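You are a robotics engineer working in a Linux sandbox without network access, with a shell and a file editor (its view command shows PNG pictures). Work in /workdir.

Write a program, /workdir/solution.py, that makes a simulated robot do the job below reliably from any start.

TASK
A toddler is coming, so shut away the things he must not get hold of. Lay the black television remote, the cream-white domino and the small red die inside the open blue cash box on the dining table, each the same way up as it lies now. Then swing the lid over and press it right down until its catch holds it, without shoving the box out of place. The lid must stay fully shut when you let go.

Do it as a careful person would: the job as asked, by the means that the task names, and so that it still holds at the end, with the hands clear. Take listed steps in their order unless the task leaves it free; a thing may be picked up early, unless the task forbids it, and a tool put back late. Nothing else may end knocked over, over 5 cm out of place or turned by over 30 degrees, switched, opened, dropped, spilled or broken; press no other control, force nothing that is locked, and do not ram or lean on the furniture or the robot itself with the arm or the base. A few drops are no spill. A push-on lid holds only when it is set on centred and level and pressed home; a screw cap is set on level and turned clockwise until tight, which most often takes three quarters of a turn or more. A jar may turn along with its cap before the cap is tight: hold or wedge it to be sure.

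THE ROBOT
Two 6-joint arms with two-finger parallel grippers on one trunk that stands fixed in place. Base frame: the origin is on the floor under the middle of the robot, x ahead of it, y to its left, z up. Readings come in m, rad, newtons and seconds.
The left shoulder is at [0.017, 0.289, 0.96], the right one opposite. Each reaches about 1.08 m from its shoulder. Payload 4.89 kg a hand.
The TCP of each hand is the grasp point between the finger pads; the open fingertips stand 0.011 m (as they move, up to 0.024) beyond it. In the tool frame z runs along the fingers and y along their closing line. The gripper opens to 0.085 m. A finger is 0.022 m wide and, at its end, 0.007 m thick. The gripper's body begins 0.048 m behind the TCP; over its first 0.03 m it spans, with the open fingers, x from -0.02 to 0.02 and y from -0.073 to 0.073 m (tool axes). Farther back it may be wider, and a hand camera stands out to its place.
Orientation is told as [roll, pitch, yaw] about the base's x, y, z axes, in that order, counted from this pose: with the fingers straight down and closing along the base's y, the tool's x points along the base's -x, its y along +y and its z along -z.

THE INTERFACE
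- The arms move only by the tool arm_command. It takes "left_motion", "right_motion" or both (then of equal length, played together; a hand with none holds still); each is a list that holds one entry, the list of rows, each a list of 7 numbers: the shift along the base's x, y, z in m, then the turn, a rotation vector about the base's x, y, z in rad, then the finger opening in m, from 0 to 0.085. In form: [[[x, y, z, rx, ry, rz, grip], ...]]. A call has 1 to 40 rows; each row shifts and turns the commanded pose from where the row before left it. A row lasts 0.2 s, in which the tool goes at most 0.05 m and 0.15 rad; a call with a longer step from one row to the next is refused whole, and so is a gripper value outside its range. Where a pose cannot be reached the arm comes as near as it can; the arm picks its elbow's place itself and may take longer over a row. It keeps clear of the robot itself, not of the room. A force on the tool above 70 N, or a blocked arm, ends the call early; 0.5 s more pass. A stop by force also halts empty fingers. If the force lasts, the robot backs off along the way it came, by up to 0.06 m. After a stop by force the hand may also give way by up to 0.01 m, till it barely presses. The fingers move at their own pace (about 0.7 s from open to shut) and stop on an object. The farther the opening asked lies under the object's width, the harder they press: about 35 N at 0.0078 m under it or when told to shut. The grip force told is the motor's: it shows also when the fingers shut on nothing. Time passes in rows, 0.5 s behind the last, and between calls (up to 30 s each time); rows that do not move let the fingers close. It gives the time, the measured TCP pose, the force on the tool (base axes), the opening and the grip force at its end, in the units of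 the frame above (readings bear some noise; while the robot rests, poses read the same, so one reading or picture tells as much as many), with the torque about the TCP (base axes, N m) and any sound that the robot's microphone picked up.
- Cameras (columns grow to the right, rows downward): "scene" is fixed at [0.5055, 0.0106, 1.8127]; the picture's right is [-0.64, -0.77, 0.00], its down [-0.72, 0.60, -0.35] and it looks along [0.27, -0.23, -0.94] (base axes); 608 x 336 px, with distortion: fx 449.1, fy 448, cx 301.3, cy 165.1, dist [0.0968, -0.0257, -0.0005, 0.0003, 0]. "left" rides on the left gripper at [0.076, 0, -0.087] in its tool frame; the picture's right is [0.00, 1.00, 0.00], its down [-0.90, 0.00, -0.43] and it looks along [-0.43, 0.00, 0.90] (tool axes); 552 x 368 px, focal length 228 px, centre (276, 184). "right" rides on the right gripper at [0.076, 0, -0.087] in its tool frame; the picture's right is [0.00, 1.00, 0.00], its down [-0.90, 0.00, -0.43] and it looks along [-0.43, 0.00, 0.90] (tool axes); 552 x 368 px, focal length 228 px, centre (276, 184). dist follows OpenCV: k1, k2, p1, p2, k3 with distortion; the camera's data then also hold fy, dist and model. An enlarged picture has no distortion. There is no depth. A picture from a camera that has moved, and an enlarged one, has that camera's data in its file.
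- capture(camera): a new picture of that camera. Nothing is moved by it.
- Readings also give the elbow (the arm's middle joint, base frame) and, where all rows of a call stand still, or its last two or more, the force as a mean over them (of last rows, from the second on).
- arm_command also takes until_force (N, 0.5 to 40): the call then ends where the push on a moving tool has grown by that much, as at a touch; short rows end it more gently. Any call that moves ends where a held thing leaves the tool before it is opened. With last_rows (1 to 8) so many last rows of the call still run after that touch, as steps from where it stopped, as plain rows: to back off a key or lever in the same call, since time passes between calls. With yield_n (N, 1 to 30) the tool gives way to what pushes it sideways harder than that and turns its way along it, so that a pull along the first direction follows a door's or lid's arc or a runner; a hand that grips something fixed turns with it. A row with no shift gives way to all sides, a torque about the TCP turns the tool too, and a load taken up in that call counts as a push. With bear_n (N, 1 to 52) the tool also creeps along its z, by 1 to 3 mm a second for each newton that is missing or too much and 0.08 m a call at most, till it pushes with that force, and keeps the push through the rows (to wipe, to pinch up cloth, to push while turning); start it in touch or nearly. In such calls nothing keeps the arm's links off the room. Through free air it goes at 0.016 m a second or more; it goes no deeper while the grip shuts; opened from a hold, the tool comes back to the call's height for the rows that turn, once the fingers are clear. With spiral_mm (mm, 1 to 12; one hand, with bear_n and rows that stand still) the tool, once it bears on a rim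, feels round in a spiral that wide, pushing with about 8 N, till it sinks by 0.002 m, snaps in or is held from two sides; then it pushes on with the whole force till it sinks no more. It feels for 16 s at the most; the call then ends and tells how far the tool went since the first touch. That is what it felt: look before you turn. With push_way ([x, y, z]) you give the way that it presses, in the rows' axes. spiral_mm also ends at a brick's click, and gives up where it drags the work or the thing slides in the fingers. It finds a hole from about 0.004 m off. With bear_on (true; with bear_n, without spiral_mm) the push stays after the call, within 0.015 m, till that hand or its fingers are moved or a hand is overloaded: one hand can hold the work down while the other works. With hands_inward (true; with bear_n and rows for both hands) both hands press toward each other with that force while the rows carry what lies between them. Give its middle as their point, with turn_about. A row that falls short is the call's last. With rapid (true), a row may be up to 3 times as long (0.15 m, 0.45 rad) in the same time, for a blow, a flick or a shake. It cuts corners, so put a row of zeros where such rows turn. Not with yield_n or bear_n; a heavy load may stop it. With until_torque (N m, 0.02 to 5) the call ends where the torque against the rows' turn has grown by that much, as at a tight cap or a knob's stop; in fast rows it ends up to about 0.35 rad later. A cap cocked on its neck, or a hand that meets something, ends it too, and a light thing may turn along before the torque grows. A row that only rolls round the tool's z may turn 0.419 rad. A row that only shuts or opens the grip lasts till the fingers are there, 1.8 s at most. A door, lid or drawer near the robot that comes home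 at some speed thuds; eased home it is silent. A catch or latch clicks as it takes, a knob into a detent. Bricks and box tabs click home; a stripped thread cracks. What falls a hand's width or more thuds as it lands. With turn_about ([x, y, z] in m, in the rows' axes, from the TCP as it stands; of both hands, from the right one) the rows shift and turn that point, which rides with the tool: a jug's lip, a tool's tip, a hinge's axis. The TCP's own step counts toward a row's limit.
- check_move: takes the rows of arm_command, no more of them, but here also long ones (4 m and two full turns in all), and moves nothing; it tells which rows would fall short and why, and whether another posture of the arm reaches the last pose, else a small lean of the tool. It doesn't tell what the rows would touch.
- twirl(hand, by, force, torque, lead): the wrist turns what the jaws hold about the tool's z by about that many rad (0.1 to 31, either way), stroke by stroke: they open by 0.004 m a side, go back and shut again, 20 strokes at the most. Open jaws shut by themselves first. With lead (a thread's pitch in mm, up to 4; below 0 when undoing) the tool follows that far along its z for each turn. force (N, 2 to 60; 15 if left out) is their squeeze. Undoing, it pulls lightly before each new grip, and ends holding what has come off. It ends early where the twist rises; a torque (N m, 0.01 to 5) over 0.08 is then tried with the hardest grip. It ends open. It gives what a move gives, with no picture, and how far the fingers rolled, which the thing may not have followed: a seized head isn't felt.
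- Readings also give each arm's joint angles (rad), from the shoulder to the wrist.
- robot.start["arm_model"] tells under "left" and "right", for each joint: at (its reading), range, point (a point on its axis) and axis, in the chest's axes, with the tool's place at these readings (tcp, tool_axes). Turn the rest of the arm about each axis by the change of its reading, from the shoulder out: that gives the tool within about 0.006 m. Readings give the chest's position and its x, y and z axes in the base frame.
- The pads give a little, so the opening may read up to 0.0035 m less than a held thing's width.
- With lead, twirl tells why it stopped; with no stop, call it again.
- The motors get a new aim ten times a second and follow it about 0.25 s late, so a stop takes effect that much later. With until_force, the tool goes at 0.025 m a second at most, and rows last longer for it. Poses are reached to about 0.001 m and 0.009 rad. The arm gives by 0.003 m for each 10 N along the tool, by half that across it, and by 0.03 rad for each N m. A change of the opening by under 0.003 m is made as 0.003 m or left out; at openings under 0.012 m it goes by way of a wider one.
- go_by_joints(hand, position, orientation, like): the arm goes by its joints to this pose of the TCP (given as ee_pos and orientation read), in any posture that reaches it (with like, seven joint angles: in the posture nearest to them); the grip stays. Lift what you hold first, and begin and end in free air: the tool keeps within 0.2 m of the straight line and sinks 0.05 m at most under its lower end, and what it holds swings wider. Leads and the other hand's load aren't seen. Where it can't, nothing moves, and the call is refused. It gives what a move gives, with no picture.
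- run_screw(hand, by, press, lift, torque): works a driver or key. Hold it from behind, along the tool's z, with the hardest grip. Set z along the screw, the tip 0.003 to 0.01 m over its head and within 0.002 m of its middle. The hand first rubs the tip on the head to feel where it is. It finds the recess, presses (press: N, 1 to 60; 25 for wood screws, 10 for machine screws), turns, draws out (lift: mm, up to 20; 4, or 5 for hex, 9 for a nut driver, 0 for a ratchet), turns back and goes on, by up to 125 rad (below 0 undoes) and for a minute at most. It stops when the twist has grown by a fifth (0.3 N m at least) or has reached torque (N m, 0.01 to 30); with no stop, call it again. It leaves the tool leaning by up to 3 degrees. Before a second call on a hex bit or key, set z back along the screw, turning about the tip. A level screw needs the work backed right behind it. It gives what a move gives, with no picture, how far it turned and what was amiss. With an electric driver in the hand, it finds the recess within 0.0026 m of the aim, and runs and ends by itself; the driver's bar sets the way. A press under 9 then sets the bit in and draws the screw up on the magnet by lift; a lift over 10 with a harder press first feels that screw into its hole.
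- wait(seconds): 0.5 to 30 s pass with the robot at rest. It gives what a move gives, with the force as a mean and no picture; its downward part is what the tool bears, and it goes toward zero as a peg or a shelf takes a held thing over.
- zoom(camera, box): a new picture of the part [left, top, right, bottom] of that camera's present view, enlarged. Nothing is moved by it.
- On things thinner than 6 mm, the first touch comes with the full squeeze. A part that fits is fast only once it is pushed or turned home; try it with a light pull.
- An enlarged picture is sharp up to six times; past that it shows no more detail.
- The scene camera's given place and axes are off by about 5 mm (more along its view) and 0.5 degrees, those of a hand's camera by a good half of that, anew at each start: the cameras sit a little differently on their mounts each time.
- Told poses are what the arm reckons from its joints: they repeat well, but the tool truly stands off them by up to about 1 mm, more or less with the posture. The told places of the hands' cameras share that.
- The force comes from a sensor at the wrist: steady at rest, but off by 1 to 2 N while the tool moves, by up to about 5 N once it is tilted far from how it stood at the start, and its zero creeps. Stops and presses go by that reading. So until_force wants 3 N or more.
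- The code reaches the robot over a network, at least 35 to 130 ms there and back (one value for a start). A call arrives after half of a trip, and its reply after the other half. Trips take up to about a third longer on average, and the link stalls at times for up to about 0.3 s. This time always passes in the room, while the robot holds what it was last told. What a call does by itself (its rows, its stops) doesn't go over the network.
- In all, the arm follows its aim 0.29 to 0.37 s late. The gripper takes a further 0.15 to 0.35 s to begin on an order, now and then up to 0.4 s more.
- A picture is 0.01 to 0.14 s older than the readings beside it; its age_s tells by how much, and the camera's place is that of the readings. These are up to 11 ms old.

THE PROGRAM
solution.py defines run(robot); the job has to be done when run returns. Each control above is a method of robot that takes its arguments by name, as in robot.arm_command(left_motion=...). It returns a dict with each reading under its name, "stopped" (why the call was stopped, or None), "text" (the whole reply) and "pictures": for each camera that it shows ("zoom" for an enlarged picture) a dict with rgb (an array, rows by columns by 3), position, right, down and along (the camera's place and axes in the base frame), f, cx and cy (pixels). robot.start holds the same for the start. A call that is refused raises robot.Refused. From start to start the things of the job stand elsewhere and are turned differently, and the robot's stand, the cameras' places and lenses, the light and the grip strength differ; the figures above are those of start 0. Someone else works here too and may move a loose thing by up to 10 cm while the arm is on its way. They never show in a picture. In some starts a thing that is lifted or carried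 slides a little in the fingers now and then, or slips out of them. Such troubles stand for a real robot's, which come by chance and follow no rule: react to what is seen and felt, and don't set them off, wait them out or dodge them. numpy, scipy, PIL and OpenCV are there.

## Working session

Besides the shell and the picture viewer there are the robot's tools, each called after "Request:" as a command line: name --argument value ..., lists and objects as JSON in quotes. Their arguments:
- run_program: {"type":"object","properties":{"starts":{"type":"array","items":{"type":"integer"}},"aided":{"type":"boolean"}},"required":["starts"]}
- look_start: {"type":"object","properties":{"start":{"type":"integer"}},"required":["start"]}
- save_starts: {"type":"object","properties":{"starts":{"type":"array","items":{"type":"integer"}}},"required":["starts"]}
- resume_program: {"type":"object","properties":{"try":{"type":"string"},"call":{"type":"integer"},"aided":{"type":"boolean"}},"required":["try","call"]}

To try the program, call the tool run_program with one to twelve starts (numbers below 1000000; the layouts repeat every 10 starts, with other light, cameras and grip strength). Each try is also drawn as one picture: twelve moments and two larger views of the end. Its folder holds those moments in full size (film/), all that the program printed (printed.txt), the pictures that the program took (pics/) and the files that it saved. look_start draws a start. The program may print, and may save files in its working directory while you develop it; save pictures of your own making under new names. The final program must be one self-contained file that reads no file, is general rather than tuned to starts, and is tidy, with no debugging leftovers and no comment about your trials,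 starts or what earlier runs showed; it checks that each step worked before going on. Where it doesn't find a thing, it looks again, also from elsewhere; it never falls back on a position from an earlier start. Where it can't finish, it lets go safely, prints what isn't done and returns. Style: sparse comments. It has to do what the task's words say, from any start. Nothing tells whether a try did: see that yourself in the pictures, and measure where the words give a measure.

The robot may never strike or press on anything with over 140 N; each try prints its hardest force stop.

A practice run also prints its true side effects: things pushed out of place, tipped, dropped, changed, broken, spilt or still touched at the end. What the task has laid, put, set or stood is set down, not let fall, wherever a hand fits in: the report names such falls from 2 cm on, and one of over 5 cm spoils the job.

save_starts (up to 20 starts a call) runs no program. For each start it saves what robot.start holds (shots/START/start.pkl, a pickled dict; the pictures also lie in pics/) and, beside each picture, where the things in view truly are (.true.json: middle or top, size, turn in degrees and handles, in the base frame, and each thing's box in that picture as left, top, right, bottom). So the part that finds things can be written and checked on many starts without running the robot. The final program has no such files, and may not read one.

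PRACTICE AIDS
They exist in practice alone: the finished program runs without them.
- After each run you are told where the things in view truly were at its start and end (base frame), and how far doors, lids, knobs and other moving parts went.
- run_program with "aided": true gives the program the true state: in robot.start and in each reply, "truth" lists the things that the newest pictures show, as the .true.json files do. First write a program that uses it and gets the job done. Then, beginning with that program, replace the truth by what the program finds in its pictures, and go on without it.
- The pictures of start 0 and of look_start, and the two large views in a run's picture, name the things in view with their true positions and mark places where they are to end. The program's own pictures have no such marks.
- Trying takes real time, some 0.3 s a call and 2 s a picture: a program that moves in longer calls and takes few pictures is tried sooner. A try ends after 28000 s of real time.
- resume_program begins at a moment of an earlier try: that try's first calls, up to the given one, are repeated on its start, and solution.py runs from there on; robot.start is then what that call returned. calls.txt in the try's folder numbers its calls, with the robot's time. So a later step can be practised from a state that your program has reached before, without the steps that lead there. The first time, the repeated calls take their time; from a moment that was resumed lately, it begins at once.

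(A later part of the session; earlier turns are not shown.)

Request:
run_program --starts '[20,21,23,24,25]' --aided true

```text
start 20: the program ran to its end; ended at 206 s after 105 calls; force stops 0; side effects: none; picture: runs/008_start20/film.png
truly, at the start (base frame, m): television remote middle [0.834, -0.303, 0.799], turned -98.0 degrees; cash box top [0.88, -0.08, 0.794], turned -180.0 degrees; domino middle [0.74, -0.222, 0.794], turned -52.0 degrees; dice middle [0.806, -0.426, 0.798], turned 19.0 degrees; cash box lid middle [0.88, -0.21, 0.924], turned to 105.0 degrees (shut 0.0, open 105.0)
truly, at the end (base frame, m): television remote middle [0.877, -0.093, 0.803], turned 178.0 degrees; cash box top [0.883, -0.084, 0.794], turned 178.0 degrees; dice middle [0.759, -0.456, 0.798], turned 21.0 degrees; cash box lid middle [0.883, -0.081, 0.866], turned to -0.0 degrees (shut 0.0, open 105.0); cash box middle [0.883, -0.084, 0.816], turned 178.0 degrees; glass bowl middle [1.11, -0.31, 0.874], turned -180.0 degrees
truly, parts that move: cash box lid turns from 0 (shut) to 105 (open) degrees: 105 at the start, -0 to 105 on the way, -0 at the end; television remote volume key slides from 0 (shut) to 2 (open) mm: -0 at the start, -0 to -0 on the way, -0 at the end; television remote channel down key slides from 0 (shut) to 2 (open) mm: -0 at the start, -0 to -0 on the way, -0 at the end; television remote channel up key slides from 0 (shut) to 2 (open) mm: -0 at the start, -0 to -0 on the way, -0 at the end; television remote power key slides from 0 (shut) to 2 (open) mm: -0 at the start, -0 to -0 on the way, -0 at the end
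.020 strain 0.000 maxz 0.892 minx 0.699
  over 0.0481 98.5 {'name': 'domino', 'centre': [0.835, -0.041, 0.873], 'size': [0.048, 0.024, 0.009], 'yaw': -1.0, 'tilt': 1, 'foot_top_z': [0.869, 0.878]}
  set True [-0.0004  0.0003 -0.0013  0.0016 -0.0049  0.0056] [ 0.3 -0.4  1.1]
  open 0.0559 [-0.2 -0.3  0.4]
  laid off by [ 0.    -0.001  0.   ] 0.0
die at [ 0.806 -0.426  0.79 ] grasp [ 0.8  -0.43  0.82  0.06 -0.17  0.33] w 0.016 0.034 cost 0.04 t 0.6
  path 3 t 0.6 clear 0.027 strain 0.000 maxz 1.074 minx 0.797
  touch True [ 0.0004 -0.0001 -0.0046 -0.0041 -0.0008 -0.001 ] [0.3 0.5 0.5] expected -0.0042752621957651196
  up [ 0.0002  0.0001 -0.0007 -0.0041 -0.0008 -0.001 ] [-0.1  0.1 -0.5]
  width 0.0044 0.1 [ 0.2  0.  -0.4]
  lifted 0.0044 [ 0.1  0.4 -0.8] 130.5
  slot [-0.06  -0.056  0.004] [ 0.82 -0.13  0.82 -0.17  0.   -1.57] cost 1.35
  path 3 t 0.6 clear 0.023 strain 0.000 maxz 0.896 minx 0.697
  over 0.0044 138.4 {'name': 'dice', 'centre': [0.759, -0.456, 0.798], 'size': [0.016, 0.016, 0.016], 'yaw': 21.0, 'tilt': 0, 'foot_top_z': [0.79, 0.806]}
  set False [ 0.0009 -0.0007 -0.0025  0.0036 -0.0077  0.0044] [ 0.1 -0.5  0. ]
  open 0.0244 [-0.1 -0.1  0.1]
  laid off by [-0.061 -0.32  -0.004] 111.0
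  path 1 t 0.0 clear 0.032 strain 0.000 maxz 1.023 minx 0.813
lid [ 0.79 -0.23  1.07  0.   -0.35  0.  ] [ 0.8  -0.    0.89 -0.67 -0.38  0.13] [0.053 0.048 0.049 0.052 0.055 0.059 0.064 0.073 0.076 0.076]
  path 3 t 0.4 clear 0.031 strain 0.000 maxz 1.071 minx 0.793
False
None [ 0.4 -1.5  0.3] 
  lid 82.0
None [ 0.2  0.  -1.1] 
  lid 43.3
None [ 0.6  1.2 -1.3] 
  lid 6.4
None [-0.8 -1.9  0.1] 
  lid -0.0
press [ 0.877 -0.018  0.898  0.    -0.175  0.   ]
  path 1 t 0.0 clear 0.032 strain 0.000 maxz 0.962 minx 0.795
  lid -0.0
True 0.00014099660484812038
None 0.0 [-0.3  0.2  4.8]  ["right joints allow a turn about the tool's z of"]
None 0.0 [-0.8 -0.3 10. ]  ["right joints allow a turn about the tool's z of"]
None 0.0 [-1.7 -0.4 14.7]  ["right joints allow a turn about the tool's z of"]
None -0.0001 [-2.  -1.1 19.1]  ["right joints allow a turn about the tool's z of"]
None -0.0001 [-2.7 -1.4 24. ]  ["right joints allow a turn about the tool's z of"]
None -0.0001 [-5.1 -0.5 28.5]  ["right joints allow a turn about the tool's z of"]
None -0.0001 [-5.9 -1.2 33.5]  ["right joints allow a turn about the tool's z of"]
None -0.0002 [-6.5 -1.6 37.9]  ["right joints allow a turn about the tool's z of"]
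  path 1 t 0.0 clear 0.038 strain 0.000 maxz 1.023 minx 0.813
-0.0 205.7

start 21: the program ran to its end; ended at 208 s after 108 calls; force stops 0; side effects: none; picture: runs/008_start21/film.png
truly, at the start (base frame, m): television remote middle [0.884, -0.318, 0.799], turned -53.0 degrees; cash box top [0.88, -0.03, 0.794], turned 180.0 degrees; domino middle [0.872, -0.171, 0.794], turned -85.0 degrees; dice middle [0.752, -0.197, 0.798], turned 18.0 degrees; cash box lid middle [0.88, -0.16, 0.924], turned to 105.0 degrees (shut 0.0, open 105.0)
truly, at the end (base frame, m): television remote middle [0.878, -0.042, 0.803], turned -2.0 degrees; cash box top [0.882, -0.033, 0.794], turned 179.0 degrees; dice middle [0.822, -0.087, 0.802], turned 180.0 degrees; cash box lid middle [0.882, -0.031, 0.866], turned to -0.0 degrees (shut 0.0, open 105.0); cash box middle [0.882, -0.033, 0.816], turned 179.0 degrees; glass bowl middle [1.11, -0.26, 0.874], turned 180.0 degrees
truly, parts that move: cash box lid turns from 0 (shut) to 105 (open) degrees: 105 at the start, -0 to 105 on the way, -0 at the end; television remote volume key slides from 0 (shut) to 2 (open) mm: -0 at the start, -0 to -0 on the way, -0 at the end; television remote channel down key slides from 0 (shut) to 2 (open) mm: -0 at the start, -0 to -0 on the way, -0 at the end; television remote channel up key slides from 0 (shut) to 2 (open) mm: -0 at the start, -0 to -0 on the way, -0 at the end; television remote power key slides from 0 (shut) to 2 (open) mm: -0 at the start, -0 to -0 on the way, -0 at the end
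 clear 0.024 strain 0.000 maxz 0.896 minx 0.697
  over 0.024 95.3 {'name': 'domino', 'centre': [0.819, 0.019, 0.872], 'size': [0.048, 0.024, 0.009], 'yaw': 90.0, 'tilt': 0, 'foot_top_z': [0.867, 0.876]}
  set True [ 0.0008  0.0002  0.0001 -0.0037 -0.001  -0.0002] [0.7 0.4 0.9]
  open 0.0321 [0.6 0.5 0.1]
  laid off by [0.001 0.001 0.   ] 0.0
die at [ 0.752 -0.197  0.79 ] grasp [ 0.75 -0.2   0.82  0.25  0.08  1.88] w 0.016 0.034 cost 0.56 t 0.3
  path 3 t 0.6 clear 0.028 strain 0.000 maxz 0.901 minx 0.707
  touch True [ 0.0001  0.0002 -0.0048  0.0003 -0.0004 -0.002 ] [0.1 0.  0.6] expected -0.0042752621957651196
  up [-0.0001  0.0003 -0.0009  0.0029 -0.0017 -0.0022] [-0.3 -0.2 -0.6]
  width 0.0159 34.3 [ 0.   0.1 -0.4]
  lifted 0.0159 [-0.2  0.  -1. ] 130.9
  slot [-0.06  -0.056  0.004] [ 0.82 -0.08  0.82 -0.26  0.   -1.57] cost 1.89
  path 3 t 0.6 clear 0.021 strain 0.000 maxz 0.926 minx 0.693
  over 0.0159 143.0 {'name': 'dice', 'centre': [0.82, -0.085, 0.876], 'size': [0.016, 0.016, 0.016], 'yaw': -180.0, 'tilt': 1, 'foot_top_z': [0.868, 0.884]}
  set False [ 0.001  -0.0006 -0.0005  0.0018 -0.0037 -0.0045] [0.3 0.8 0.2]
  open 0.024 [0.3 0.8 0.4]
  laid off by [ 0.002 -0.001  0.   ] 0.0
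  path 1 t 0.0 clear 0.031 strain 0.000 maxz 1.030 minx 0.783
lid [ 0.78 -0.18  1.07  0.   -0.35  0.  ] [ 0.78  0.05  0.89 -0.67 -0.38  0.13] [0.053 0.048 0.049 0.052 0.055 0.059 0.064 0.073 0.076 0.076]
  path 3 t 0.4 clear 0.029 strain 0.000 maxz 1.071 minx 0.778
False
None [ 0.8 -0.4  0.5] 
  lid 82.4
None [ 0.7  2.2 -0.1] 
  lid 43.5
None [ 0.7  5.8 -0.3] 
  lid 6.4
None [1.1 1.2 0.2] 
  lid -0.0
press [ 0.876  0.034  0.898  0.045 -0.169  0.262]
  path 1 t 0.0 clear 0.032 strain 0.003 maxz 0.961 minx 0.780
  lid -0.0
True -0.0002590033951519466
None -0.0003 [-0.2  0.1  5.3]  ["right joints allow a turn about the tool's z of"]
None -0.0004 [-0.8 -0.3  9.9]  ["right joints allow a turn about the tool's z of"]
None -0.0004 [-1.  -0.5 14.8]  ["right joints allow a turn about the tool's z of"]
None -0.0004 [-1.4 -0.5 19.2]  ["right joints allow a turn about the tool's z of"]
None -0.0005 [-2.  -0.6 24.1]  ["right joints allow a turn about the tool's z of"]
None -0.0005 [-1.8 -1.1 29. ]  ["right joints allow a turn about the tool's z of"]
None -0.0005 [-2.2 -1.4 33.7]  ["right joints allow a turn about the tool's z of"]
None -0.0005 [-2.6 -1.3 38.5]  ["right joints allow a turn about the tool's z of"]
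  path 1 t 0.0 clear 0.038 strain 0.003 maxz 1.030 minx 0.783
-0.0 207.7

start 23: the program ran to its end; ended at 193 s after 99 calls; force stops 0; side effects: none; picture: runs/008_start23/film.png
truly, at the start (base frame, m): television remote middle [0.838, -0.374, 0.799], turned 75.0 degrees; cash box top [0.88, -0.03, 0.794], turned -180.0 degrees; domino middle [0.696, -0.285, 0.794], turned -49.0 degrees; dice middle [0.952, -0.347, 0.798], turned 100.0 degrees; cash box lid middle [0.88, -0.16, 0.924], turned to 105.0 degrees (shut 0.0, open 105.0)
truly, at the end (base frame, m): television remote middle [0.87, -0.036, 0.803], turned 0.0 degrees; cash box top [0.88, -0.03, 0.794], turned -180.0 degrees; domino middle [0.82, 0.018, 0.798], turned 90.0 degrees; cash box lid middle [0.88, -0.028, 0.866], turned to -0.0 degrees (shut 0.0, open 105.0); cash box middle [0.88, -0.03, 0.816], turned -180.0 degrees; glass bowl middle [1.11, -0.26, 0.874], turned -180.0 degrees
truly, parts that move: cash box lid turns from 0 (shut) to 105 (open) degrees: 105 at the start, -0 to 105 on the way, -0 at the end; television remote power key slides from 0 (shut) to 2 (open) mm: -0 at the start, -0 to -0 on the way, -0 at the end; television remote channel up key slides from 0 (shut) to 2 (open) mm: -0 at the start, -0 to -0 on the way, -0 at the end; television remote channel down key slides from 0 (shut) to 2 (open) mm: -0 at the start, -0 to -0 on the way, -0 at the end; television remote volume key slides from 0 (shut) to 2 (open) mm: -0 at the start, -0 to -0 on the way, -0 at the end
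.024 strain 0.000 maxz 0.896 minx 0.694
  over 0.0239 89.0 {'name': 'domino', 'centre': [0.819, 0.019, 0.872], 'size': [0.048, 0.024, 0.009], 'yaw': 90.0, 'tilt': 1, 'foot_top_z': [0.867, 0.877]}
  set True [ 0.0006 -0.0002 -0.0007  0.0033  0.     -0.0002] [-0.7 -0.4  0.9]
  open 0.0321 [-0.7 -0.7  0.6]
  laid off by [-0. -0.  0.] 0.0
die at [ 0.952 -0.347  0.79 ] grasp [ 0.95 -0.35  0.82  0.03 -0.17  0.17] w 0.016 0.034 cost 0.04 t 0.4
  path 3 t 0.6 clear 0.027 strain 0.000 maxz 1.067 minx 0.820
  touch True [ 0.0005 -0.0001 -0.005   0.0003 -0.0035 -0.0015] [-0.6 -1.   1.5] expected -0.0042752621957651196
  up [ 0.0004 -0.0001 -0.0008 -0.0016 -0.0038 -0.0017] [-0.3 -0.2  0.3]
  width 0.016 39.1 [-0.2 -0.5  0.6]
  lifted 0.016 [-0.1 -0.7  0.1] 120.2
  slot [-0.06  -0.056  0.004] [ 0.82 -0.08  0.82 -0.17  0.   -1.57] cost 0.89
  path 3 t 0.6 clear 0.023 strain 0.000 maxz 1.066 minx 0.820
  over 0.016 128.5 {'name': 'dice', 'centre': [0.82, -0.085, 0.876], 'size': [0.016, 0.016, 0.016], 'yaw': 0.0, 'tilt': 0, 'foot_top_z': [0.868, 0.884]}
  set True [ 0.0002 -0.0002 -0.001   0.0035  0.0032  0.0045] [-1.  -0.9  1.2]
  open 0.0239 [-0.6 -0.6  0.5]
  laid off by [-0.     0.001  0.   ] 0.0
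  path 1 t 0.0 clear 0.032 strain 0.000 maxz 1.030 minx 0.782
lid [ 0.78 -0.18  1.07  0.   -0.35  0.  ] [ 0.78  0.05  0.89 -0.67 -0.38  0.13] [0.053 0.048 0.049 0.052 0.055 0.059 0.064 0.073 0.076 0.076]
  path 3 t 0.4 clear 0.029 strain 0.000 maxz 1.071 minx 0.778
False
None [-0.1 -1.1  0.1] 
  lid 81.8
None [-0.5  0.2 -0.6] 
  lid 43.3
None [-2.2  2.6 -1.7] 
  lid 6.5
None [-0.4 -0.7 -0.2] 
  lid -0.0
press [ 0.876  0.034  0.898  0.045 -0.169  0.262]
  path 1 t 0.0 clear 0.032 strain 0.003 maxz 0.961 minx 0.779
  lid -0.0
True -0.00045900339515192456
None -0.0006 [-0.8 -0.7  5.2]  ["right joints allow a turn about the tool's z of"]
None -0.0006 [-1.3 -0.6 10.1]  ["right joints allow a turn about the tool's z of"]
None -0.0006 [-1.5 -0.9 15. ]  ["right joints allow a turn about the tool's z of"]
None -0.0007 [-1.5 -0.8 19.3]  ["right joints allow a turn about the tool's z of"]
None -0.0007 [-2.2 -1.5 23.8]  ["right joints allow a turn about the tool's z of"]
None -0.0007 [-2.8 -1.9 28.4]  ["right joints allow a turn about the tool's z of"]
None -0.0007 [-3.3 -2.2 32.8]  ["right joints allow a turn about the tool's z of"]
None -0.0008 [-3.7 -2.5 37.6]  ["right joints allow a turn about the tool's z of"]
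  path 1 t 0.0 clear 0.039 strain 0.005 maxz 1.030 minx 0.782
-0.0 192.6

start 24: the program ran to its end; ended at 265 s after 145 calls; force stops 0; side effects: none; picture: runs/008_start24/film.png
truly, at the start (base frame, m): television remote middle [0.849, -0.306, 0.799], turned 153.0 degrees; cash box top [0.88, -0.03, 0.794], turned 180.0 degrees; domino middle [0.741, -0.186, 0.794], turned 146.0 degrees; dice middle [0.934, -0.401, 0.798], turned -179.0 degrees; cash box lid middle [0.88, -0.16, 0.924], turned to 105.0 degrees (shut 0.0, open 105.0)
truly, at the end (base frame, m): television remote middle [0.877, -0.042, 0.803], turned 178.0 degrees; cash box top [0.883, -0.034, 0.794], turned 178.0 degrees; domino middle [0.835, -0.086, 0.798], turned 0.0 degrees; dice middle [0.877, -0.435, 0.798], turned 173.0 degrees; cash box lid middle [0.883, -0.032, 0.866], turned to -0.0 degrees (shut 0.0, open 105.0); television remote power key middle [0.809, -0.04, 0.814], slid to -0.0 (shut 0.0, open 0.002); television remote channel up key middle [0.842, -0.041, 0.814], slid to -0.0 (shut 0.0, open 0.002); television remote channel down key middle [0.875, -0.042, 0.814], slid to -0.0 (shut 0.0, open 0.002); cash box middle [0.883, -0.034, 0.816], turned 178.0 degrees; glass bowl middle [1.11, -0.26, 0.874], turned 180.0 degrees
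truly, parts that move: cash box lid turns from 0 (shut) to 105 (open) degrees: 105 at the start, -0 to 105 on the way, -0 at the end; television remote power key slides from 0 (shut) to 2 (open) mm: -0 at the start, -0 to -0 on the way, -0 at the end; television remote channel up key slides from 0 (shut) to 2 (open) mm: -0 at the start, -0 to -0 on the way, -0 at the end; television remote channel down key slides from 0 (shut) to 2 (open) mm: -0 at the start, -0 to -0 on the way, -0 at the end; television remote volume key slides from 0 (shut) to 2 (open) mm: -0 at the start, -0 to -0 on the way, -0 at the end
0.023 strain 0.000 maxz 0.897 minx 0.692
  over 0.0034 199.5 {'name': 'dice', 'centre': [0.877, -0.435, 0.798], 'size': [0.016, 0.016, 0.016], 'yaw': 173.0, 'tilt': 0, 'foot_top_z': [0.79, 0.806]}
  set True [-0.0001  0.0006 -0.0032  0.0015  0.0019  0.0006] [-0.4  0.4  0.1]
  open 0.0236 [-0.3  0.2 -0.4]
  laid off by [ 0.057 -0.445 -0.004] 83.0
  path 1 t 0.0 clear 0.050 strain 0.002 maxz 1.030 minx 0.782
lid [ 0.78 -0.18  1.07  0.   -0.35  0.  ] [ 0.78  0.05  0.89 -0.67 -0.38  0.13] [0.053 0.048 0.049 0.052 0.055 0.059 0.064 0.073 0.076 0.076]
  path 3 t 0.4 clear 0.029 strain 0.000 maxz 1.071 minx 0.777
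False
None [-0.4 -1.4  0.8] ress of base, trunk or arm so far: 49 N
  lid 81.8
None [-1.9  0.9  0. ]  base, trunk or arm so far: 49 N
  lid 43.3
None [-3.4  1.7 -1.1]  base, trunk or arm so far: 49 N
  lid 6.2
None [-2.3 -0.3  0.7] dest press of base, trunk or arm so far: 49 N
  lid -0.0
press [ 0.876  0.034  0.898  0.045 -0.169  0.262]
  path 1 t 0.0 clear 0.032 strain 0.003 maxz 0.961 minx 0.780
  lid -0.0
True 0.00024099660484810936
None 0.0002 [ 0.2 -0.7  5. ] ress of base, trunk or arm so far: 49 N ["right joints allow a turn about the tool's z of", 'hardest press of base, trunk or arm so far']
None 0.0002 [ 0.1 -0.7  9.7] ress of base, trunk or arm so far: 49 N ["right joints allow a turn about the tool's z of", 'hardest press of base, trunk or arm so far']
None 0.0001 [-2.5 -3.  14.5] rdest press of base, trunk or arm so far: 49 N ["right joints allow a turn about the tool's z of", 'hardest press of base, trunk or arm so far']
None 0.0001 [-2.8 -3.3 18.9] rdest press of base, trunk or arm so far: 49 N ["right joints allow a turn about the tool's z of", 'hardest press of base, trunk or arm so far']
None 0.0001 [-3.3 -3.4 23.5] rdest press of base, trunk or arm so far: 49 N ["right joints allow a turn about the tool's z of", 'hardest press of base, trunk or arm so far']
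None 0.0001 [-4.2 -3.9 28.5] rdest press of base, trunk or arm so far: 49 N ["right joints allow a turn about the tool's z of", 'hardest press of base, trunk or arm so far']
None 0.0001 [-2.3 -2.2 33.5] est press of base, trunk or arm so far: 49 N ["right joints allow a turn about the tool's z of", 'hardest press of base, trunk or arm so far']
None 0.0 [-2.6 -2.5 37.9] rdest press of base, trunk or arm so far: 49 N ["right joints allow a turn about the tool's z of", 'hardest press of base, trunk or arm so far']
  path 1 t 0.0 clear 0.039 strain 0.004 maxz 1.030 minx 0.782
-0.0 264.5

start 25: the program ran to its end; ended at 196 s after 99 calls; force stops 0; side effects: none; picture: runs/008_start25/film.png
truly, at the start (base frame, m): television remote middle [0.751, -0.285, 0.799], turned 4.0 degrees; cash box top [0.88, -0.03, 0.794], turned 180.0 degrees; domino middle [0.783, -0.375, 0.794], turned -139.0 degrees; dice middle [0.8, -0.431, 0.798], turned 17.0 degrees; cash box lid middle [0.88, -0.16, 0.924], turned to 105.0 degrees (shut 0.0, open 105.0); television remote volume key middle [0.72, -0.287, 0.81], slid to -0.0 (shut 0.0, open 0.002); television remote channel down key middle [0.753, -0.285, 0.81], slid to -0.0 (shut 0.0, open 0.002); television remote channel up key middle [0.786, -0.283, 0.81], slid to -0.0 (shut 0.0, open 0.002); television remote power key middle [0.819, -0.281, 0.81], slid to -0.0 (shut 0.0, open 0.002)
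truly, at the end (base frame, m): television remote middle [0.871, -0.033, 0.803], turned -180.0 degrees; cash box top [0.88, -0.03, 0.794], turned 180.0 degrees; domino middle [0.836, -0.086, 0.798], turned -180.0 degrees; dice middle [0.82, 0.014, 0.802], turned 90.0 degrees; cash box lid middle [0.88, -0.028, 0.866], turned to -0.0 degrees (shut 0.0, open 105.0); cash box middle [0.88, -0.03, 0.816], turned 180.0 degrees; glass bowl middle [1.11, -0.26, 0.874], turned 180.0 degrees
truly, parts that move: cash box lid turns from 0 (shut) to 105 (open) degrees: 105 at the start, -0 to 105 on the way, -0 at the end; television remote volume key slides from 0 (shut) to 2 (open) mm: -0 at the start, -0 to -0 on the way, -0 at the end; television remote channel down key slides from 0 (shut) to 2 (open) mm: -0 at the start, -0 to -0 on the way, -0 at the end; television remote channel up key slides from 0 (shut) to 2 (open) mm: -0 at the start, -0 to -0 on the way, -0 at the end; television remote power key slides from 0 (shut) to 2 (open) mm: -0 at the start, -0 to -0 on the way, -0 at the end
 3 t 0.5 clear 0.022 strain 0.000 maxz 1.062 minx 0.778
  over 0.048 89.7 {'name': 'domino', 'centre': [0.836, -0.086, 0.872], 'size': [0.048, 0.024, 0.009], 'yaw': -180.0, 'tilt': 0, 'foot_top_z': [0.867, 0.876]}
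  set True [ 0.0007 -0.0003 -0.0002  0.0035 -0.0008  0.0048] [ 0.2  1.1 -0.5]
  open 0.0569 [ 0.3  1.  -0.7]
  laid off by [0.001 0.    0.   ] 0.0
die at [ 0.8   -0.431  0.79 ] grasp [ 0.8  -0.43  0.82 -0.03  0.08  0.3 ] w 0.016 0.034 cost 0.01 t 0.6
  path 3 t 0.6 clear 0.025 strain 0.000 maxz 1.084 minx 0.805
  touch True [ 0.0001  0.0002 -0.0041  0.0026 -0.0016 -0.0008] [-0.5 -0.5  1.7] expected -0.0042752621957651196
  up [ 0.0002  0.0001 -0.0002  0.0026 -0.0016 -0.0008] [ 0.2 -0.4 -0.6]
  width 0.016 38.7 [ 0.4  0.  -0.6]
  lifted 0.016 [ 0.1  0.1 -1.1] 122.8
  slot [-0.06   0.044  0.004] [ 0.82  0.02  0.82 -0.09  0.    1.57] cost 0.77
  path 3 t 0.6 clear 0.025 strain 0.000 maxz 0.902 minx 0.706
  over 0.016 131.7 {'name': 'dice', 'centre': [0.82, 0.013, 0.874], 'size': [0.016, 0.016, 0.016], 'yaw': 90.0, 'tilt': 1, 'foot_top_z': [0.866, 0.883]}
  set True [-0.0001  0.     -0.0001  0.0053  0.0001 -0.0018] [0.4 0.5 0.6]
  open 0.0238 [ 0.   0.4 -0.1]
  laid off by [-0. -0.  0.] 0.0
  path 1 t 0.0 clear 0.050 strain 0.000 maxz 1.030 minx 0.782
lid [ 0.78 -0.18  1.07  0.   -0.35  0.  ] [ 0.78  0.05  0.89 -0.67 -0.38  0.13] [0.053 0.048 0.049 0.052 0.055 0.059 0.064 0.073 0.076 0.076]
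  path 3 t 0.4 clear 0.029 strain 0.000 maxz 1.071 minx 0.778
False
None [0.8 0.7 1.3] 
  lid 82.1
None [ 1.2  4.2 -0.2] 
  lid 42.8
None [ 2.1  6.8 -1.8] 
  lid 6.4
None [ 1.4  4.3 -0.6] 
  lid -0.0
press [ 0.876  0.034  0.898  0.045 -0.169  0.262]
  path 1 t 0.0 clear 0.032 strain 0.003 maxz 0.961 minx 0.780
  lid -0.0
True 0.00044099660484808734
None 0.0003 [ 0.2 -0.1  5.6]  ["right joints allow a turn about the tool's z of"]
None 0.0003 [-0.7 -0.1 10.4]  ["right joints allow a turn about the tool's z of"]
None 0.0003 [-0.6 -0.9 15.9]  ["right joints allow a turn about the tool's z of"]
None 0.0002 [-1.  -0.7 20.2]  ["right joints allow a turn about the tool's z of"]
None 0.0002 [-0.9 -1.1 25. ]  ["right joints allow a turn about the tool's z of"]
None 0.0002 [-1.5 -1.4 29.4]  ["right joints allow a turn about the tool's z of"]
None 0.0002 [-2.1 -1.5 34.5]  ["right joints allow a turn about the tool's z of"]
None 0.0002 [-2.6 -1.9 39. ]  ["right joints allow a turn about the tool's z of"]
  path 1 t 0.0 clear 0.038 strain 0.003 maxz 1.030 minx 0.782
-0.0 195.7
```

```bash
cd /workdir && for s in 20 21 24; do echo == $s; grep -v "^None" runs/008_start$s/printed.txt | cut -c1-330; done
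```

```text
== 20
  path 1 t 0.0 clear 0.032 strain 0.000 maxz 1.200 minx 0.479
  path 3 t 0.5 clear 0.029 strain 0.000 maxz 1.059 minx 0.772
remote at [ 0.834 -0.303  0.79 ] grasp [ 0.83 -0.32  0.82 -0.09  0.01  1.43] w 0.046 0.064 cost 0.81 t 0.8
  path 1 t 0.0 clear 0.058 strain 0.000 maxz 1.032 minx 0.772
  touch True [-0.0004  0.0003 -0.0078  0.0003  0.0002 -0.0032] [0.  0.5 0.6] expected -0.0073029864006378615
  up [-0.0004  0.0002 -0.0005  0.0003  0.0002 -0.0032] [0.3 0.  0.3]
  width 0.046 22.7 [ 0.3  0.  -0.1]
  lifted 0.046 [ 0.   0.4 -1.2] 34.0
  slot [-0.005 -0.009  0.004] [ 0.86 -0.09  0.82  0.    0.09 -0.  ] cost 1.15
  path 3 t 0.7 clear 0.021 strain 0.000 maxz 1.059 minx 0.715
  over 0.046 42.7 {'name': 'television remote', 'centre': [0.874, -0.089, 0.876], 'size': [0.18, 0.046, 0.018], 'yaw': -180.0, 'tilt': 0, 'foot_top_z': [0.867, 0.886]}
  set True [ 0.0003  0.0001 -0.      0.0004 -0.0003 -0.005 ] [-0.5  0.   0.6]
  open 0.0543 [-0.2  0.6 -0.4]
  laid off by [0. 0. 0.] 0.0
  path 3 t 0.5 clear 0.022 strain 0.000 maxz 0.923 minx 0.688
  slid [-2.22044605e-17 -1.00000000e-01  0.00000000e+00] [ 0.001 -0.099  0.   ]
domino at [ 0.741 -0.321  0.79 ] grasp [ 0.74 -0.32  0.81 -0.11  0.14  0.66] w 0.048 0.066 cost 0.09 t 0.7
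  path 1 t 0.0 clear 0.023 strain 0.000 maxz 0.895 minx 0.729
  touch False [ 0.0009  0.0005 -0.0061 -0.0036  0.0041  0.0018] [-1.3 -0.9  2.6] expected -0.005704254028558297
  up [ 0.0007  0.0007 -0.0015 -0.0033  0.0043 -0.0002] [ 0.4 -0.3 -0.9]
  width 0.0481 22.6 [ 0.2 -0.1 -0.2]
  lifted 0.0481 [ 0.1  0.1 -0.3] 90.6
  slot [-0.045  0.04   0.004] [ 0.84 -0.04  0.82 -0.17  0.    1.57] cost 0.75
  path 3 t 0.5 clear 0.020 strain 0.000 maxz 0.892 minx 0.699
  over 0.0481 98.5 {'name': 'domino', 'centre': [0.835, -0.041, 0.873], 'size': [0.048, 0.024, 0.009], 'yaw': -1.0, 'tilt': 1, 'foot_top_z': [0.869, 0.878]}
  set True [-0.0004  0.0003 -0.0013  0.0016 -0.0049  0.0056] [ 0.3 -0.4  1.1]
  open 0.0559 [-0.2 -0.3  0.4]
  laid off by [ 0.    -0.001  0.   ] 0.0
die at [ 0.806 -0.426  0.79 ] grasp [ 0.8  -0.43  0.82  0.06 -0.17  0.33] w 0.016 0.034 cost 0.04 t 0.6
  path 3 t 0.6 clear 0.027 strain 0.000 maxz 1.074 minx 0.797
  touch True [ 0.0004 -0.0001 -0.0046 -0.0041 -0.0008 -0.001 ] [0.3 0.5 0.5] expected -0.0042752621957651196
  up [ 0.0002  0.0001 -0.0007 -0.0041 -0.0008 -0.001 ] [-0.1  0.1 -0.5]
  width 0.0044 0.1 [ 0.2  0.  -0.4]
  lifted 0.0044 [ 0.1  0.4 -0.8] 130.5
  slot [-0.06  -0.056  0.004] [ 0.82 -0.13  0.82 -0.17  0.   -1.57] cost 1.35
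  path 3 t 0.6 clear 0.023 strain 0.000 maxz 0.896 minx 0.697
  over 0.0044 138.4 {'name': 'dice', 'centre': [0.759, -0.456, 0.798], 'size': [0.016, 0.016, 0.016], 'yaw': 21.0, 'tilt': 0, 'foot_top_z': [0.79, 0.806]}
  set False [ 0.0009 -0.0007 -0.0025  0.0036 -0.0077  0.0044] [ 0.1 -0.5  0. ]
  open 0.0244 [-0.1 -0.1  0.1]
  laid off by [-0.061 -0.32  -0.004] 111.0
  path 1 t 0.0 clear 0.032 strain 0.000 maxz 1.023 minx 0.813
lid [ 0.79 -0.23  1.07  0.   -0.35  0.  ] [ 0.8  -0.    0.89 -0.67 -0.38  0.13] [0.053 0.048 0.049 0.052 0.055 0.059 0.064 0.073 0.076 0.076]
  path 3 t 0.4 clear 0.031 strain 0.000 maxz 1.071 minx 0.793
False
  lid 82.0
  lid 43.3
  lid 6.4
  lid -0.0
press [ 0.877 -0.018  0.898  0.    -0.175  0.   ]
  path 1 t 0.0 clear 0.032 strain 0.000 maxz 0.962 minx 0.795
  lid -0.0
True 0.00014099660484812038
  path 1 t 0.0 clear 0.038 strain 0.000 maxz 1.023 minx 0.813
-0.0 205.7
== 21
  path 1 t 0.0 clear 0.056 strain 0.000 maxz 1.193 minx 0.531
  path 3 t 0.4 clear 0.030 strain 0.000 maxz 1.058 minx 0.773
remote at [ 0.884 -0.318  0.79 ] grasp [ 0.87 -0.29  0.82  0.07  0.05 -0.93] w 0.046 0.064 cost 1.24 t 0.6
  path 1 t 0.0 clear 0.024 strain 0.000 maxz 1.034 minx 0.772
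  touch False [ 0.0001 -0.0001 -0.0078  0.0022  0.0016  0.    ] [0.2 0.4 1.7] expected -0.0073029864006378615
  up [-0.0002 -0.0003 -0.0019  0.0022  0.0016  0.    ] [ 0.  -0.2 -0.2]
  width 0.0459 34.0 [ 0.4  0.  -0.5]
  lifted 0.0459 [ 0.2 -0.1 -2. ] 29.6
  slot [-0.005 -0.009  0.004] [ 0.85 -0.04  0.82  0.    0.09  0.  ] cost 1.11
  path 3 t 0.6 clear 0.023 strain 0.000 maxz 1.068 minx 0.834
  over 0.0459 36.7 {'name': 'television remote', 'centre': [0.876, -0.039, 0.877], 'size': [0.18, 0.046, 0.018], 'yaw': 0.0, 'tilt': 2, 'foot_top_z': [0.866, 0.889]}
  set True [ 0.0005  0.0003  0.0015  0.0016 -0.0083  0.0049] [ 0.4  0.2 -0.1]
  open 0.0543 [0.4 0.  0.2]
  laid off by [0.001 0.    0.   ] 0.0
  path 3 t 0.6 clear 0.025 strain 0.000 maxz 0.924 minx 0.673
  slid [-2.22044605e-17 -1.00000000e-01  0.00000000e+00] [ 0.    -0.099  0.   ]
domino at [ 0.872 -0.27   0.79 ] grasp [ 0.87 -0.27  0.82  0.09  0.01  1.66] w 0.024 0.041999999999999996 cost 0.12 t 0.7
  path 1 t 0.0 clear 0.043 strain 0.000 maxz 0.897 minx 0.872
  touch True [ 0.0002  0.0001 -0.0038 -0.0052 -0.0005 -0.0001] [0.1 0.4 0.6] expected -0.00352675831929002
  up [ 0.0003  0.0001 -0.0002 -0.0052 -0.0005 -0.0001] [ 0.   0.3 -0.2]
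  width 0.024 33.6 [ 0.   0.4 -0.2]
  lifted 0.024 [-0.2  0.2 -0.9] 83.0
  slot [-0.06   0.048  0.004] [ 0.82  0.02  0.82 -0.09  0.   -1.57] cost 2.11
  path 3 t 0.5 clear 0.024 strain 0.000 maxz 0.896 minx 0.697
  over 0.024 95.3 {'name': 'domino', 'centre': [0.819, 0.019, 0.872], 'size': [0.048, 0.024, 0.009], 'yaw': 90.0, 'tilt': 0, 'foot_top_z': [0.867, 0.876]}
  set True [ 0.0008  0.0002  0.0001 -0.0037 -0.001  -0.0002] [0.7 0.4 0.9]
  open 0.0321 [0.6 0.5 0.1]
  laid off by [0.001 0.001 0.   ] 0.0
die at [ 0.752 -0.197  0.79 ] grasp [ 0.75 -0.2   0.82  0.25  0.08  1.88] w 0.016 0.034 cost 0.56 t 0.3
  path 3 t 0.6 clear 0.028 strain 0.000 maxz 0.901 minx 0.707
  touch True [ 0.0001  0.0002 -0.0048  0.0003 -0.0004 -0.002 ] [0.1 0.  0.6] expected -0.0042752621957651196
  up [-0.0001  0.0003 -0.0009  0.0029 -0.0017 -0.0022] [-0.3 -0.2 -0.6]
  width 0.0159 34.3 [ 0.   0.1 -0.4]
  lifted 0.0159 [-0.2  0.  -1. ] 130.9
  slot [-0.06  -0.056  0.004] [ 0.82 -0.08  0.82 -0.26  0.   -1.57] cost 1.89
  path 3 t 0.6 clear 0.021 strain 0.000 maxz 0.926 minx 0.693
  over 0.0159 143.0 {'name': 'dice', 'centre': [0.82, -0.085, 0.876], 'size': [0.016, 0.016, 0.016], 'yaw': -180.0, 'tilt': 1, 'foot_top_z': [0.868, 0.884]}
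  set False [ 0.001  -0.0006 -0.0005  0.0018 -0.0037 -0.0045] [0.3 0.8 0.2]
  open 0.024 [0.3 0.8 0.4]
  laid off by [ 0.002 -0.001  0.   ] 0.0
  path 1 t 0.0 clear 0.031 strain 0.000 maxz 1.030 minx 0.783
lid [ 0.78 -0.18  1.07  0.   -0.35  0.  ] [ 0.78  0.05  0.89 -0.67 -0.38  0.13] [0.053 0.048 0.049 0.052 0.055 0.059 0.064 0.073 0.076 0.076]
  path 3 t 0.4 clear 0.029 strain 0.000 maxz 1.071 minx 0.778
False
  lid 82.4
  lid 43.5
  lid 6.4
  lid -0.0
press [ 0.876  0.034  0.898  0.045 -0.169  0.262]
  path 1 t 0.0 clear 0.032 strain 0.003 maxz 0.961 minx 0.780
  lid -0.0
True -0.0002590033951519466
  path 1 t 0.0 clear 0.038 strain 0.003 maxz 1.030 minx 0.783
-0.0 207.7
== 24
  path 1 t 0.0 clear 0.065 strain 0.000 maxz 1.197 minx 0.482
  path 3 t 0.5 clear 0.030 strain 0.000 maxz 1.058 minx 0.771
remote at [ 0.849 -0.306  0.79 ] grasp [ 0.83 -0.3   0.82 -0.24 -0.47 -0.47] w 0.046 0.064 cost 0.96 t 0.8
  path 1 t 0.0 clear 0.026 strain 0.000 maxz 1.033 minx 0.772
  touch False [ 0.0007  0.     -0.0067  0.0013 -0.0023  0.0008] [-0.6  0.1  4.6] expected -0.0073029864006378615
  up [ 0.0005 -0.0002 -0.0018  0.0004  0.0005  0.0002] [-0.8 -1.2  0.7]
  width 0.046 41.3 [-0.4 -0.7  0.6]
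  TROUBLE stopped in row 6 (right hand): the held thing left the tool; the commanded pose is now the measured one 0.0346 31.1 [ 0.817 -0.289  0.876 -0.236 -0.467 -0.471] : [-0.0001, 0.0001, 0.96]
chest axes: [[1.0, 0.0, -0.0001], [0.0, 1.0, 0.0], [0.0001, 0.0, 1.0]]
stopped in row 6 (right hand): the held thing left the tool; the commanded pose is now the measured one
  path 3 t 0.5 clear 0.023 strain 0.000 maxz 1.030 minx 0.674
  path 3 t 0.4 clear 0.030 strain 0.000 maxz 1.058 minx 0.771
  now {'name': 'television remote', 'centre': [0.835, -0.298, 0.799], 'size': [0.18, 0.046, 0.018], 'yaw': 151.0, 'tilt': 0, 'foot_top_z': [0.79, 0.808]}
remote at [ 0.835 -0.298  0.79 ] grasp [ 0.81 -0.28  0.82  0.04  0.08 -0.51] w 0.046 0.064 cost 1.22 t 0.8
  path 1 t 0.0 clear 0.033 strain 0.000 maxz 1.033 minx 0.772
  touch False [ 0.0003  0.0002 -0.0075 -0.0013 -0.003  -0.0039] [0.6 0.1 1.7] expected -0.0073029864006378615
  up [ 0.      0.0001 -0.0005  0.0015 -0.0023 -0.0049] [ 0.2  0.5 -1.4]
  width 0.046 42.0 [-0.4  0.4 -0.9]
  lifted 0.046 [ 0.2  0.1 -2.2] 61.8
  slot [-0.005 -0.009  0.004] [ 0.85 -0.04  0.82  0.    0.09 -0.  ] cost 1.11
  path 3 t 0.6 clear 0.024 strain 0.000 maxz 1.067 minx 0.759
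  over 0.046 69.0 {'name': 'television remote', 'centre': [0.875, -0.039, 0.876], 'size': [0.18, 0.046, 0.018], 'yaw': -180.0, 'tilt': 0, 'foot_top_z': [0.867, 0.885]}
  set True [-0.0003  0.0002 -0.0006  0.002  -0.0043 -0.0001] [-0.4  0.6 -0.7]
  open 0.054 [ 0.1  0.5 -0.5]
  laid off by [0.    0.001 0.   ] 0.0
domino at [ 0.741 -0.186  0.79 ] grasp [ 0.74 -0.19  0.82  0.29 -0.2   0.98] w 0.048 0.066 cost 0.19 t 0.3
  path 3 t 0.5 clear 0.025 strain 0.000 maxz 0.929 minx 0.671
  touch False [-0.      0.0001 -0.0054  0.0011 -0.0018 -0.008 ] [0.8 0.1 3. ] expected -0.005704254028558297
  up [-0.     -0.0003 -0.001   0.0011 -0.0018 -0.008 ] [ 0.9 -0.5 -0.2]
  width 0.0479 41.9 [ 0.8 -0.1  0.5]
  lifted 0.0479 [1.6 0.2 0.1] 98.0
  slot [-0.045 -0.056  0.004] [ 0.84 -0.08  0.82 -0.35  0.   -1.57] cost 4.34
  path 3 t 0.6 clear 0.023 strain 0.000 maxz 0.901 minx 0.697
  over 0.0479 109.6 {'name': 'domino', 'centre': [0.835, -0.086, 0.871], 'size': [0.048, 0.024, 0.009], 'yaw': 0.0, 'tilt': 0, 'foot_top_z': [0.867, 0.876]}
  set False [ 0.0037 -0.0019  0.0013  0.004  -0.0108 -0.0078] [-2.   0.7 -0.3]
  open 0.0566 [-1.4  0.3  0.1]
  TROUBLE the arm fell short of its aim 0.0566 122.6 [ 0.832 -0.082  0.888 -0.356  0.013 -1.569] 7]
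the right forearm leant on something, up to 39 N
chest position: [-0.0, 0.0, 0.9601]
chest axes: [[1.0, 0.0, 0.0], [0.0, 1.0, 0.0], [0.0, 0.0, 1.0]]
hardest press of base, trunk or arm so far: 49 N
  path 1 t 0.0 clear 0.036 strain 0.000 maxz 1.030 minx 0.782
  path 3 t 0.5 clear 0.030 strain 0.000 maxz 1.058 minx 0.771
  now {'name': 'domino', 'centre': [0.838, -0.089, 0.798], 'size': [0.048, 0.024, 0.009], 'yaw': 1.0, 'tilt': 0, 'foot_top_z': [0.794, 0.803]}
domino at [ 0.838 -0.089  0.794] grasp [ 0.84 -0.09  0.82 -0.17 -0.   -1.55] w 0.048 0.066 cost 5.18 t 0.8
  path 3 t 0.5 clear 0.028 strain 0.000 maxz 1.065 minx 0.771
  touch False [ 0.0011  0.0003 -0.003   0.0036 -0.0055  0.0038] [-0.4  0.4  0.1] expected -0.005704254028558297
  up [ 0.     -0.0004 -0.001   0.0015 -0.0006  0.0033] [-0.7  0.4 -0.2]
  width 0.0479 42.0 [-0.6  0.4  0.8]
  lifted 0.0479 [-0.1  0.3 -0.3] 156.6
  slot [-0.045 -0.056  0.004] [ 0.84 -0.08  0.82 -0.17  0.   -1.57] cost 3.04
  path 1 t 0.0 clear 0.023 strain 0.000 maxz 0.892 minx 0.835
  over 0.0479 157.9 {'name': 'domino', 'centre': [0.835, -0.086, 0.872], 'size': [0.048, 0.024, 0.009], 'yaw': 0.0, 'tilt': 0, 'foot_top_z': [0.867, 0.876]}
  set True [ 0.0013 -0.0002  0.0003 -0.0035 -0.0014 -0.0089] [-0.7  0.3  0.4]
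  open 0.0566 [-0.3 -0.1  0. ]
  laid off by [0. 0. 0.] 0.0
die at [ 0.934 -0.401  0.79 ] grasp [ 0.93 -0.4   0.82  0.   -0.17  0.02] w 0.016 0.034 cost 0.04 t 0.5
  path 3 t 0.6 clear 0.026 strain 0.000 maxz 1.094 minx 0.835
  touch True [-0.0003 -0.0001 -0.0042  0.0002  0.0035  0.0015] [0.2 0.1 1.5] expected -0.0042752621957651196
  up [-0.0005  0.0001 -0.0004  0.0002  0.0015  0.0015] [ 0.  -0.2 -0.2]
  width 0.0034 0.1 [-0.2 -0.3  0. ]
  lifted 0.0034 [ 0.3 -0.4  0. ] 190.8
  slot [-0.06   0.04   0.004] [ 0.82  0.01  0.82 -0.17  0.   -1.57] cost 0.31
  path 3 t 0.6 clear 0.023 strain 0.000 maxz 0.897 minx 0.692
  over 0.0034 199.5 {'name': 'dice', 'centre': [0.877, -0.435, 0.798], 'size': [0.016, 0.016, 0.016], 'yaw': 173.0, 'tilt': 0, 'foot_top_z': [0.79, 0.806]}
  set True [-0.0001  0.0006 -0.0032  0.0015  0.0019  0.0006] [-0.4  0.4  0.1]
  open 0.0236 [-0.3  0.2 -0.4]
  laid off by [ 0.057 -0.445 -0.004] 83.0
  path 1 t 0.0 clear 0.050 strain 0.002 maxz 1.030 minx 0.782
lid [ 0.78 -0.18  1.07  0.   -0.35  0.  ] [ 0.78  0.05  0.89 -0.67 -0.38  0.13] [0.053 0.048 0.049 0.052 0.055 0.059 0.064 0.073 0.076 0.076]
  path 3 t 0.4 clear 0.029 strain 0.000 maxz 1.071 minx 0.777
False
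  lid 81.8
  lid 43.3
  lid 6.2
  lid -0.0
press [ 0.876  0.034  0.898  0.045 -0.169  0.262]
  path 1 t 0.0 clear 0.032 strain 0.003 maxz 0.961 minx 0.780
  lid -0.0
True 0.00024099660484810936
  path 1 t 0.0 clear 0.039 strain 0.004 maxz 1.030 minx 0.782
-0.0 264.5
```

```bash
cd /workdir && sed -n 1,40p runs/008_start24/texts.txt | cut -c1-300; echo ......; cat runs/008_start2*/texts.txt | grep -v -E "^(###|left_|right_|clock|chest)" | sed 's/[-0-9.]\+/N/g' | sort | uniq -c | sort -rn | cut -c1-300 | head -30
```

```text
### 1 arm_command
clock: 3.9
left_ee_pos: [0.4196, 0.5005, 1.2203]
left_orientation: [-0.002, 0.0, -0.002]
left_ft_force: [-0.4, -0.5, -0.5]
left_moment: [0.09, -0.07, -0.01]
left_grip_width: 0.0851
left_grasp_force: 0.0
left_joint angles: [-0.593, -0.325, 0.0, 1.639, 1.314, 1.571, -0.593]
left_elbow: [-0.049, 0.3377, 1.3629]
right_ee_pos: [0.4822, -0.2863, 1.1974]
right_orientation: [0.0, 0.0, -0.002]
right_ft_force: [-0.4, 0.0, -0.3]
right_moment: [-0.01, -0.05, -0.01]
right_grip_width: 0.0851
right_grasp_force: 0.0
right_joint angles: [0.0, -0.155, 0.0, 1.574, 1.419, 1.571, 0.002]
right_elbow: [-0.005, -0.4132, 1.3799]
left joints allow a turn about the tool's z of: [2.443, -3.491]
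chest position: [-0.0001, 0.0001, 0.96]
chest axes: [[1.0, 0.0, 0.0], [0.0, 1.0, 0.0], [0.0, 0.0, 1.0]]
### 2 arm_command
clock: 8.6
left_ee_pos: [0.4195, 0.5005, 1.2203]
left_orientation: [0.0, 0.0, 0.0]
left_ft_force: [0.1, -0.9, 0.0]
left_moment: [0.13, 0.0, -0.01]
left_grip_width: 0.0851
left_grasp_force: 0.1
left_joint angles: [-0.592, -0.325, 0.0, 1.641, 1.314, 1.571, -0.593]
left_elbow: [-0.049, 0.3377, 1.3629]
right_ee_pos: [0.7821, -0.0148, 1.0301]
right_orientation: [-0.065, 0.047, -0.005]
right_ft_force: [-0.3, 0.0, -0.2]
right_moment: [-0.01, -0.04, 0.0]
right_grip_width: 0.0851
right_grasp_force: 0.1
right_joint angles: [0.361, 0.974, 0.0, 0.393, 1.3, 1.614, 0.367]
right_elbow: [0.3862, -0.2889, 1.199]
right joints allow a turn about the tool's z of: [2.618, -3.316]
......
    372 right joints allow a turn about the tool's z of: [N, N]
    121 taken
     57 hardest press of base, trunk or arm so far: N N
     54 N times; it has an f, cx and cy of its own
     29 stopped in row N (right hand): the force on the tool changed by as much as was asked; the commanded pose now lies on the row's line, as far along as the tool got
     19 the right forearm leant on something, up to N N
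      5 left joints allow a turn about the tool's z of: [N, N]
      5 heard: click
      4 N times; it has an f, cx and cy of its own### N arm_command
      1 stopped in row N (right hand): the held thing left the tool; the commanded pose is now the measured one
```

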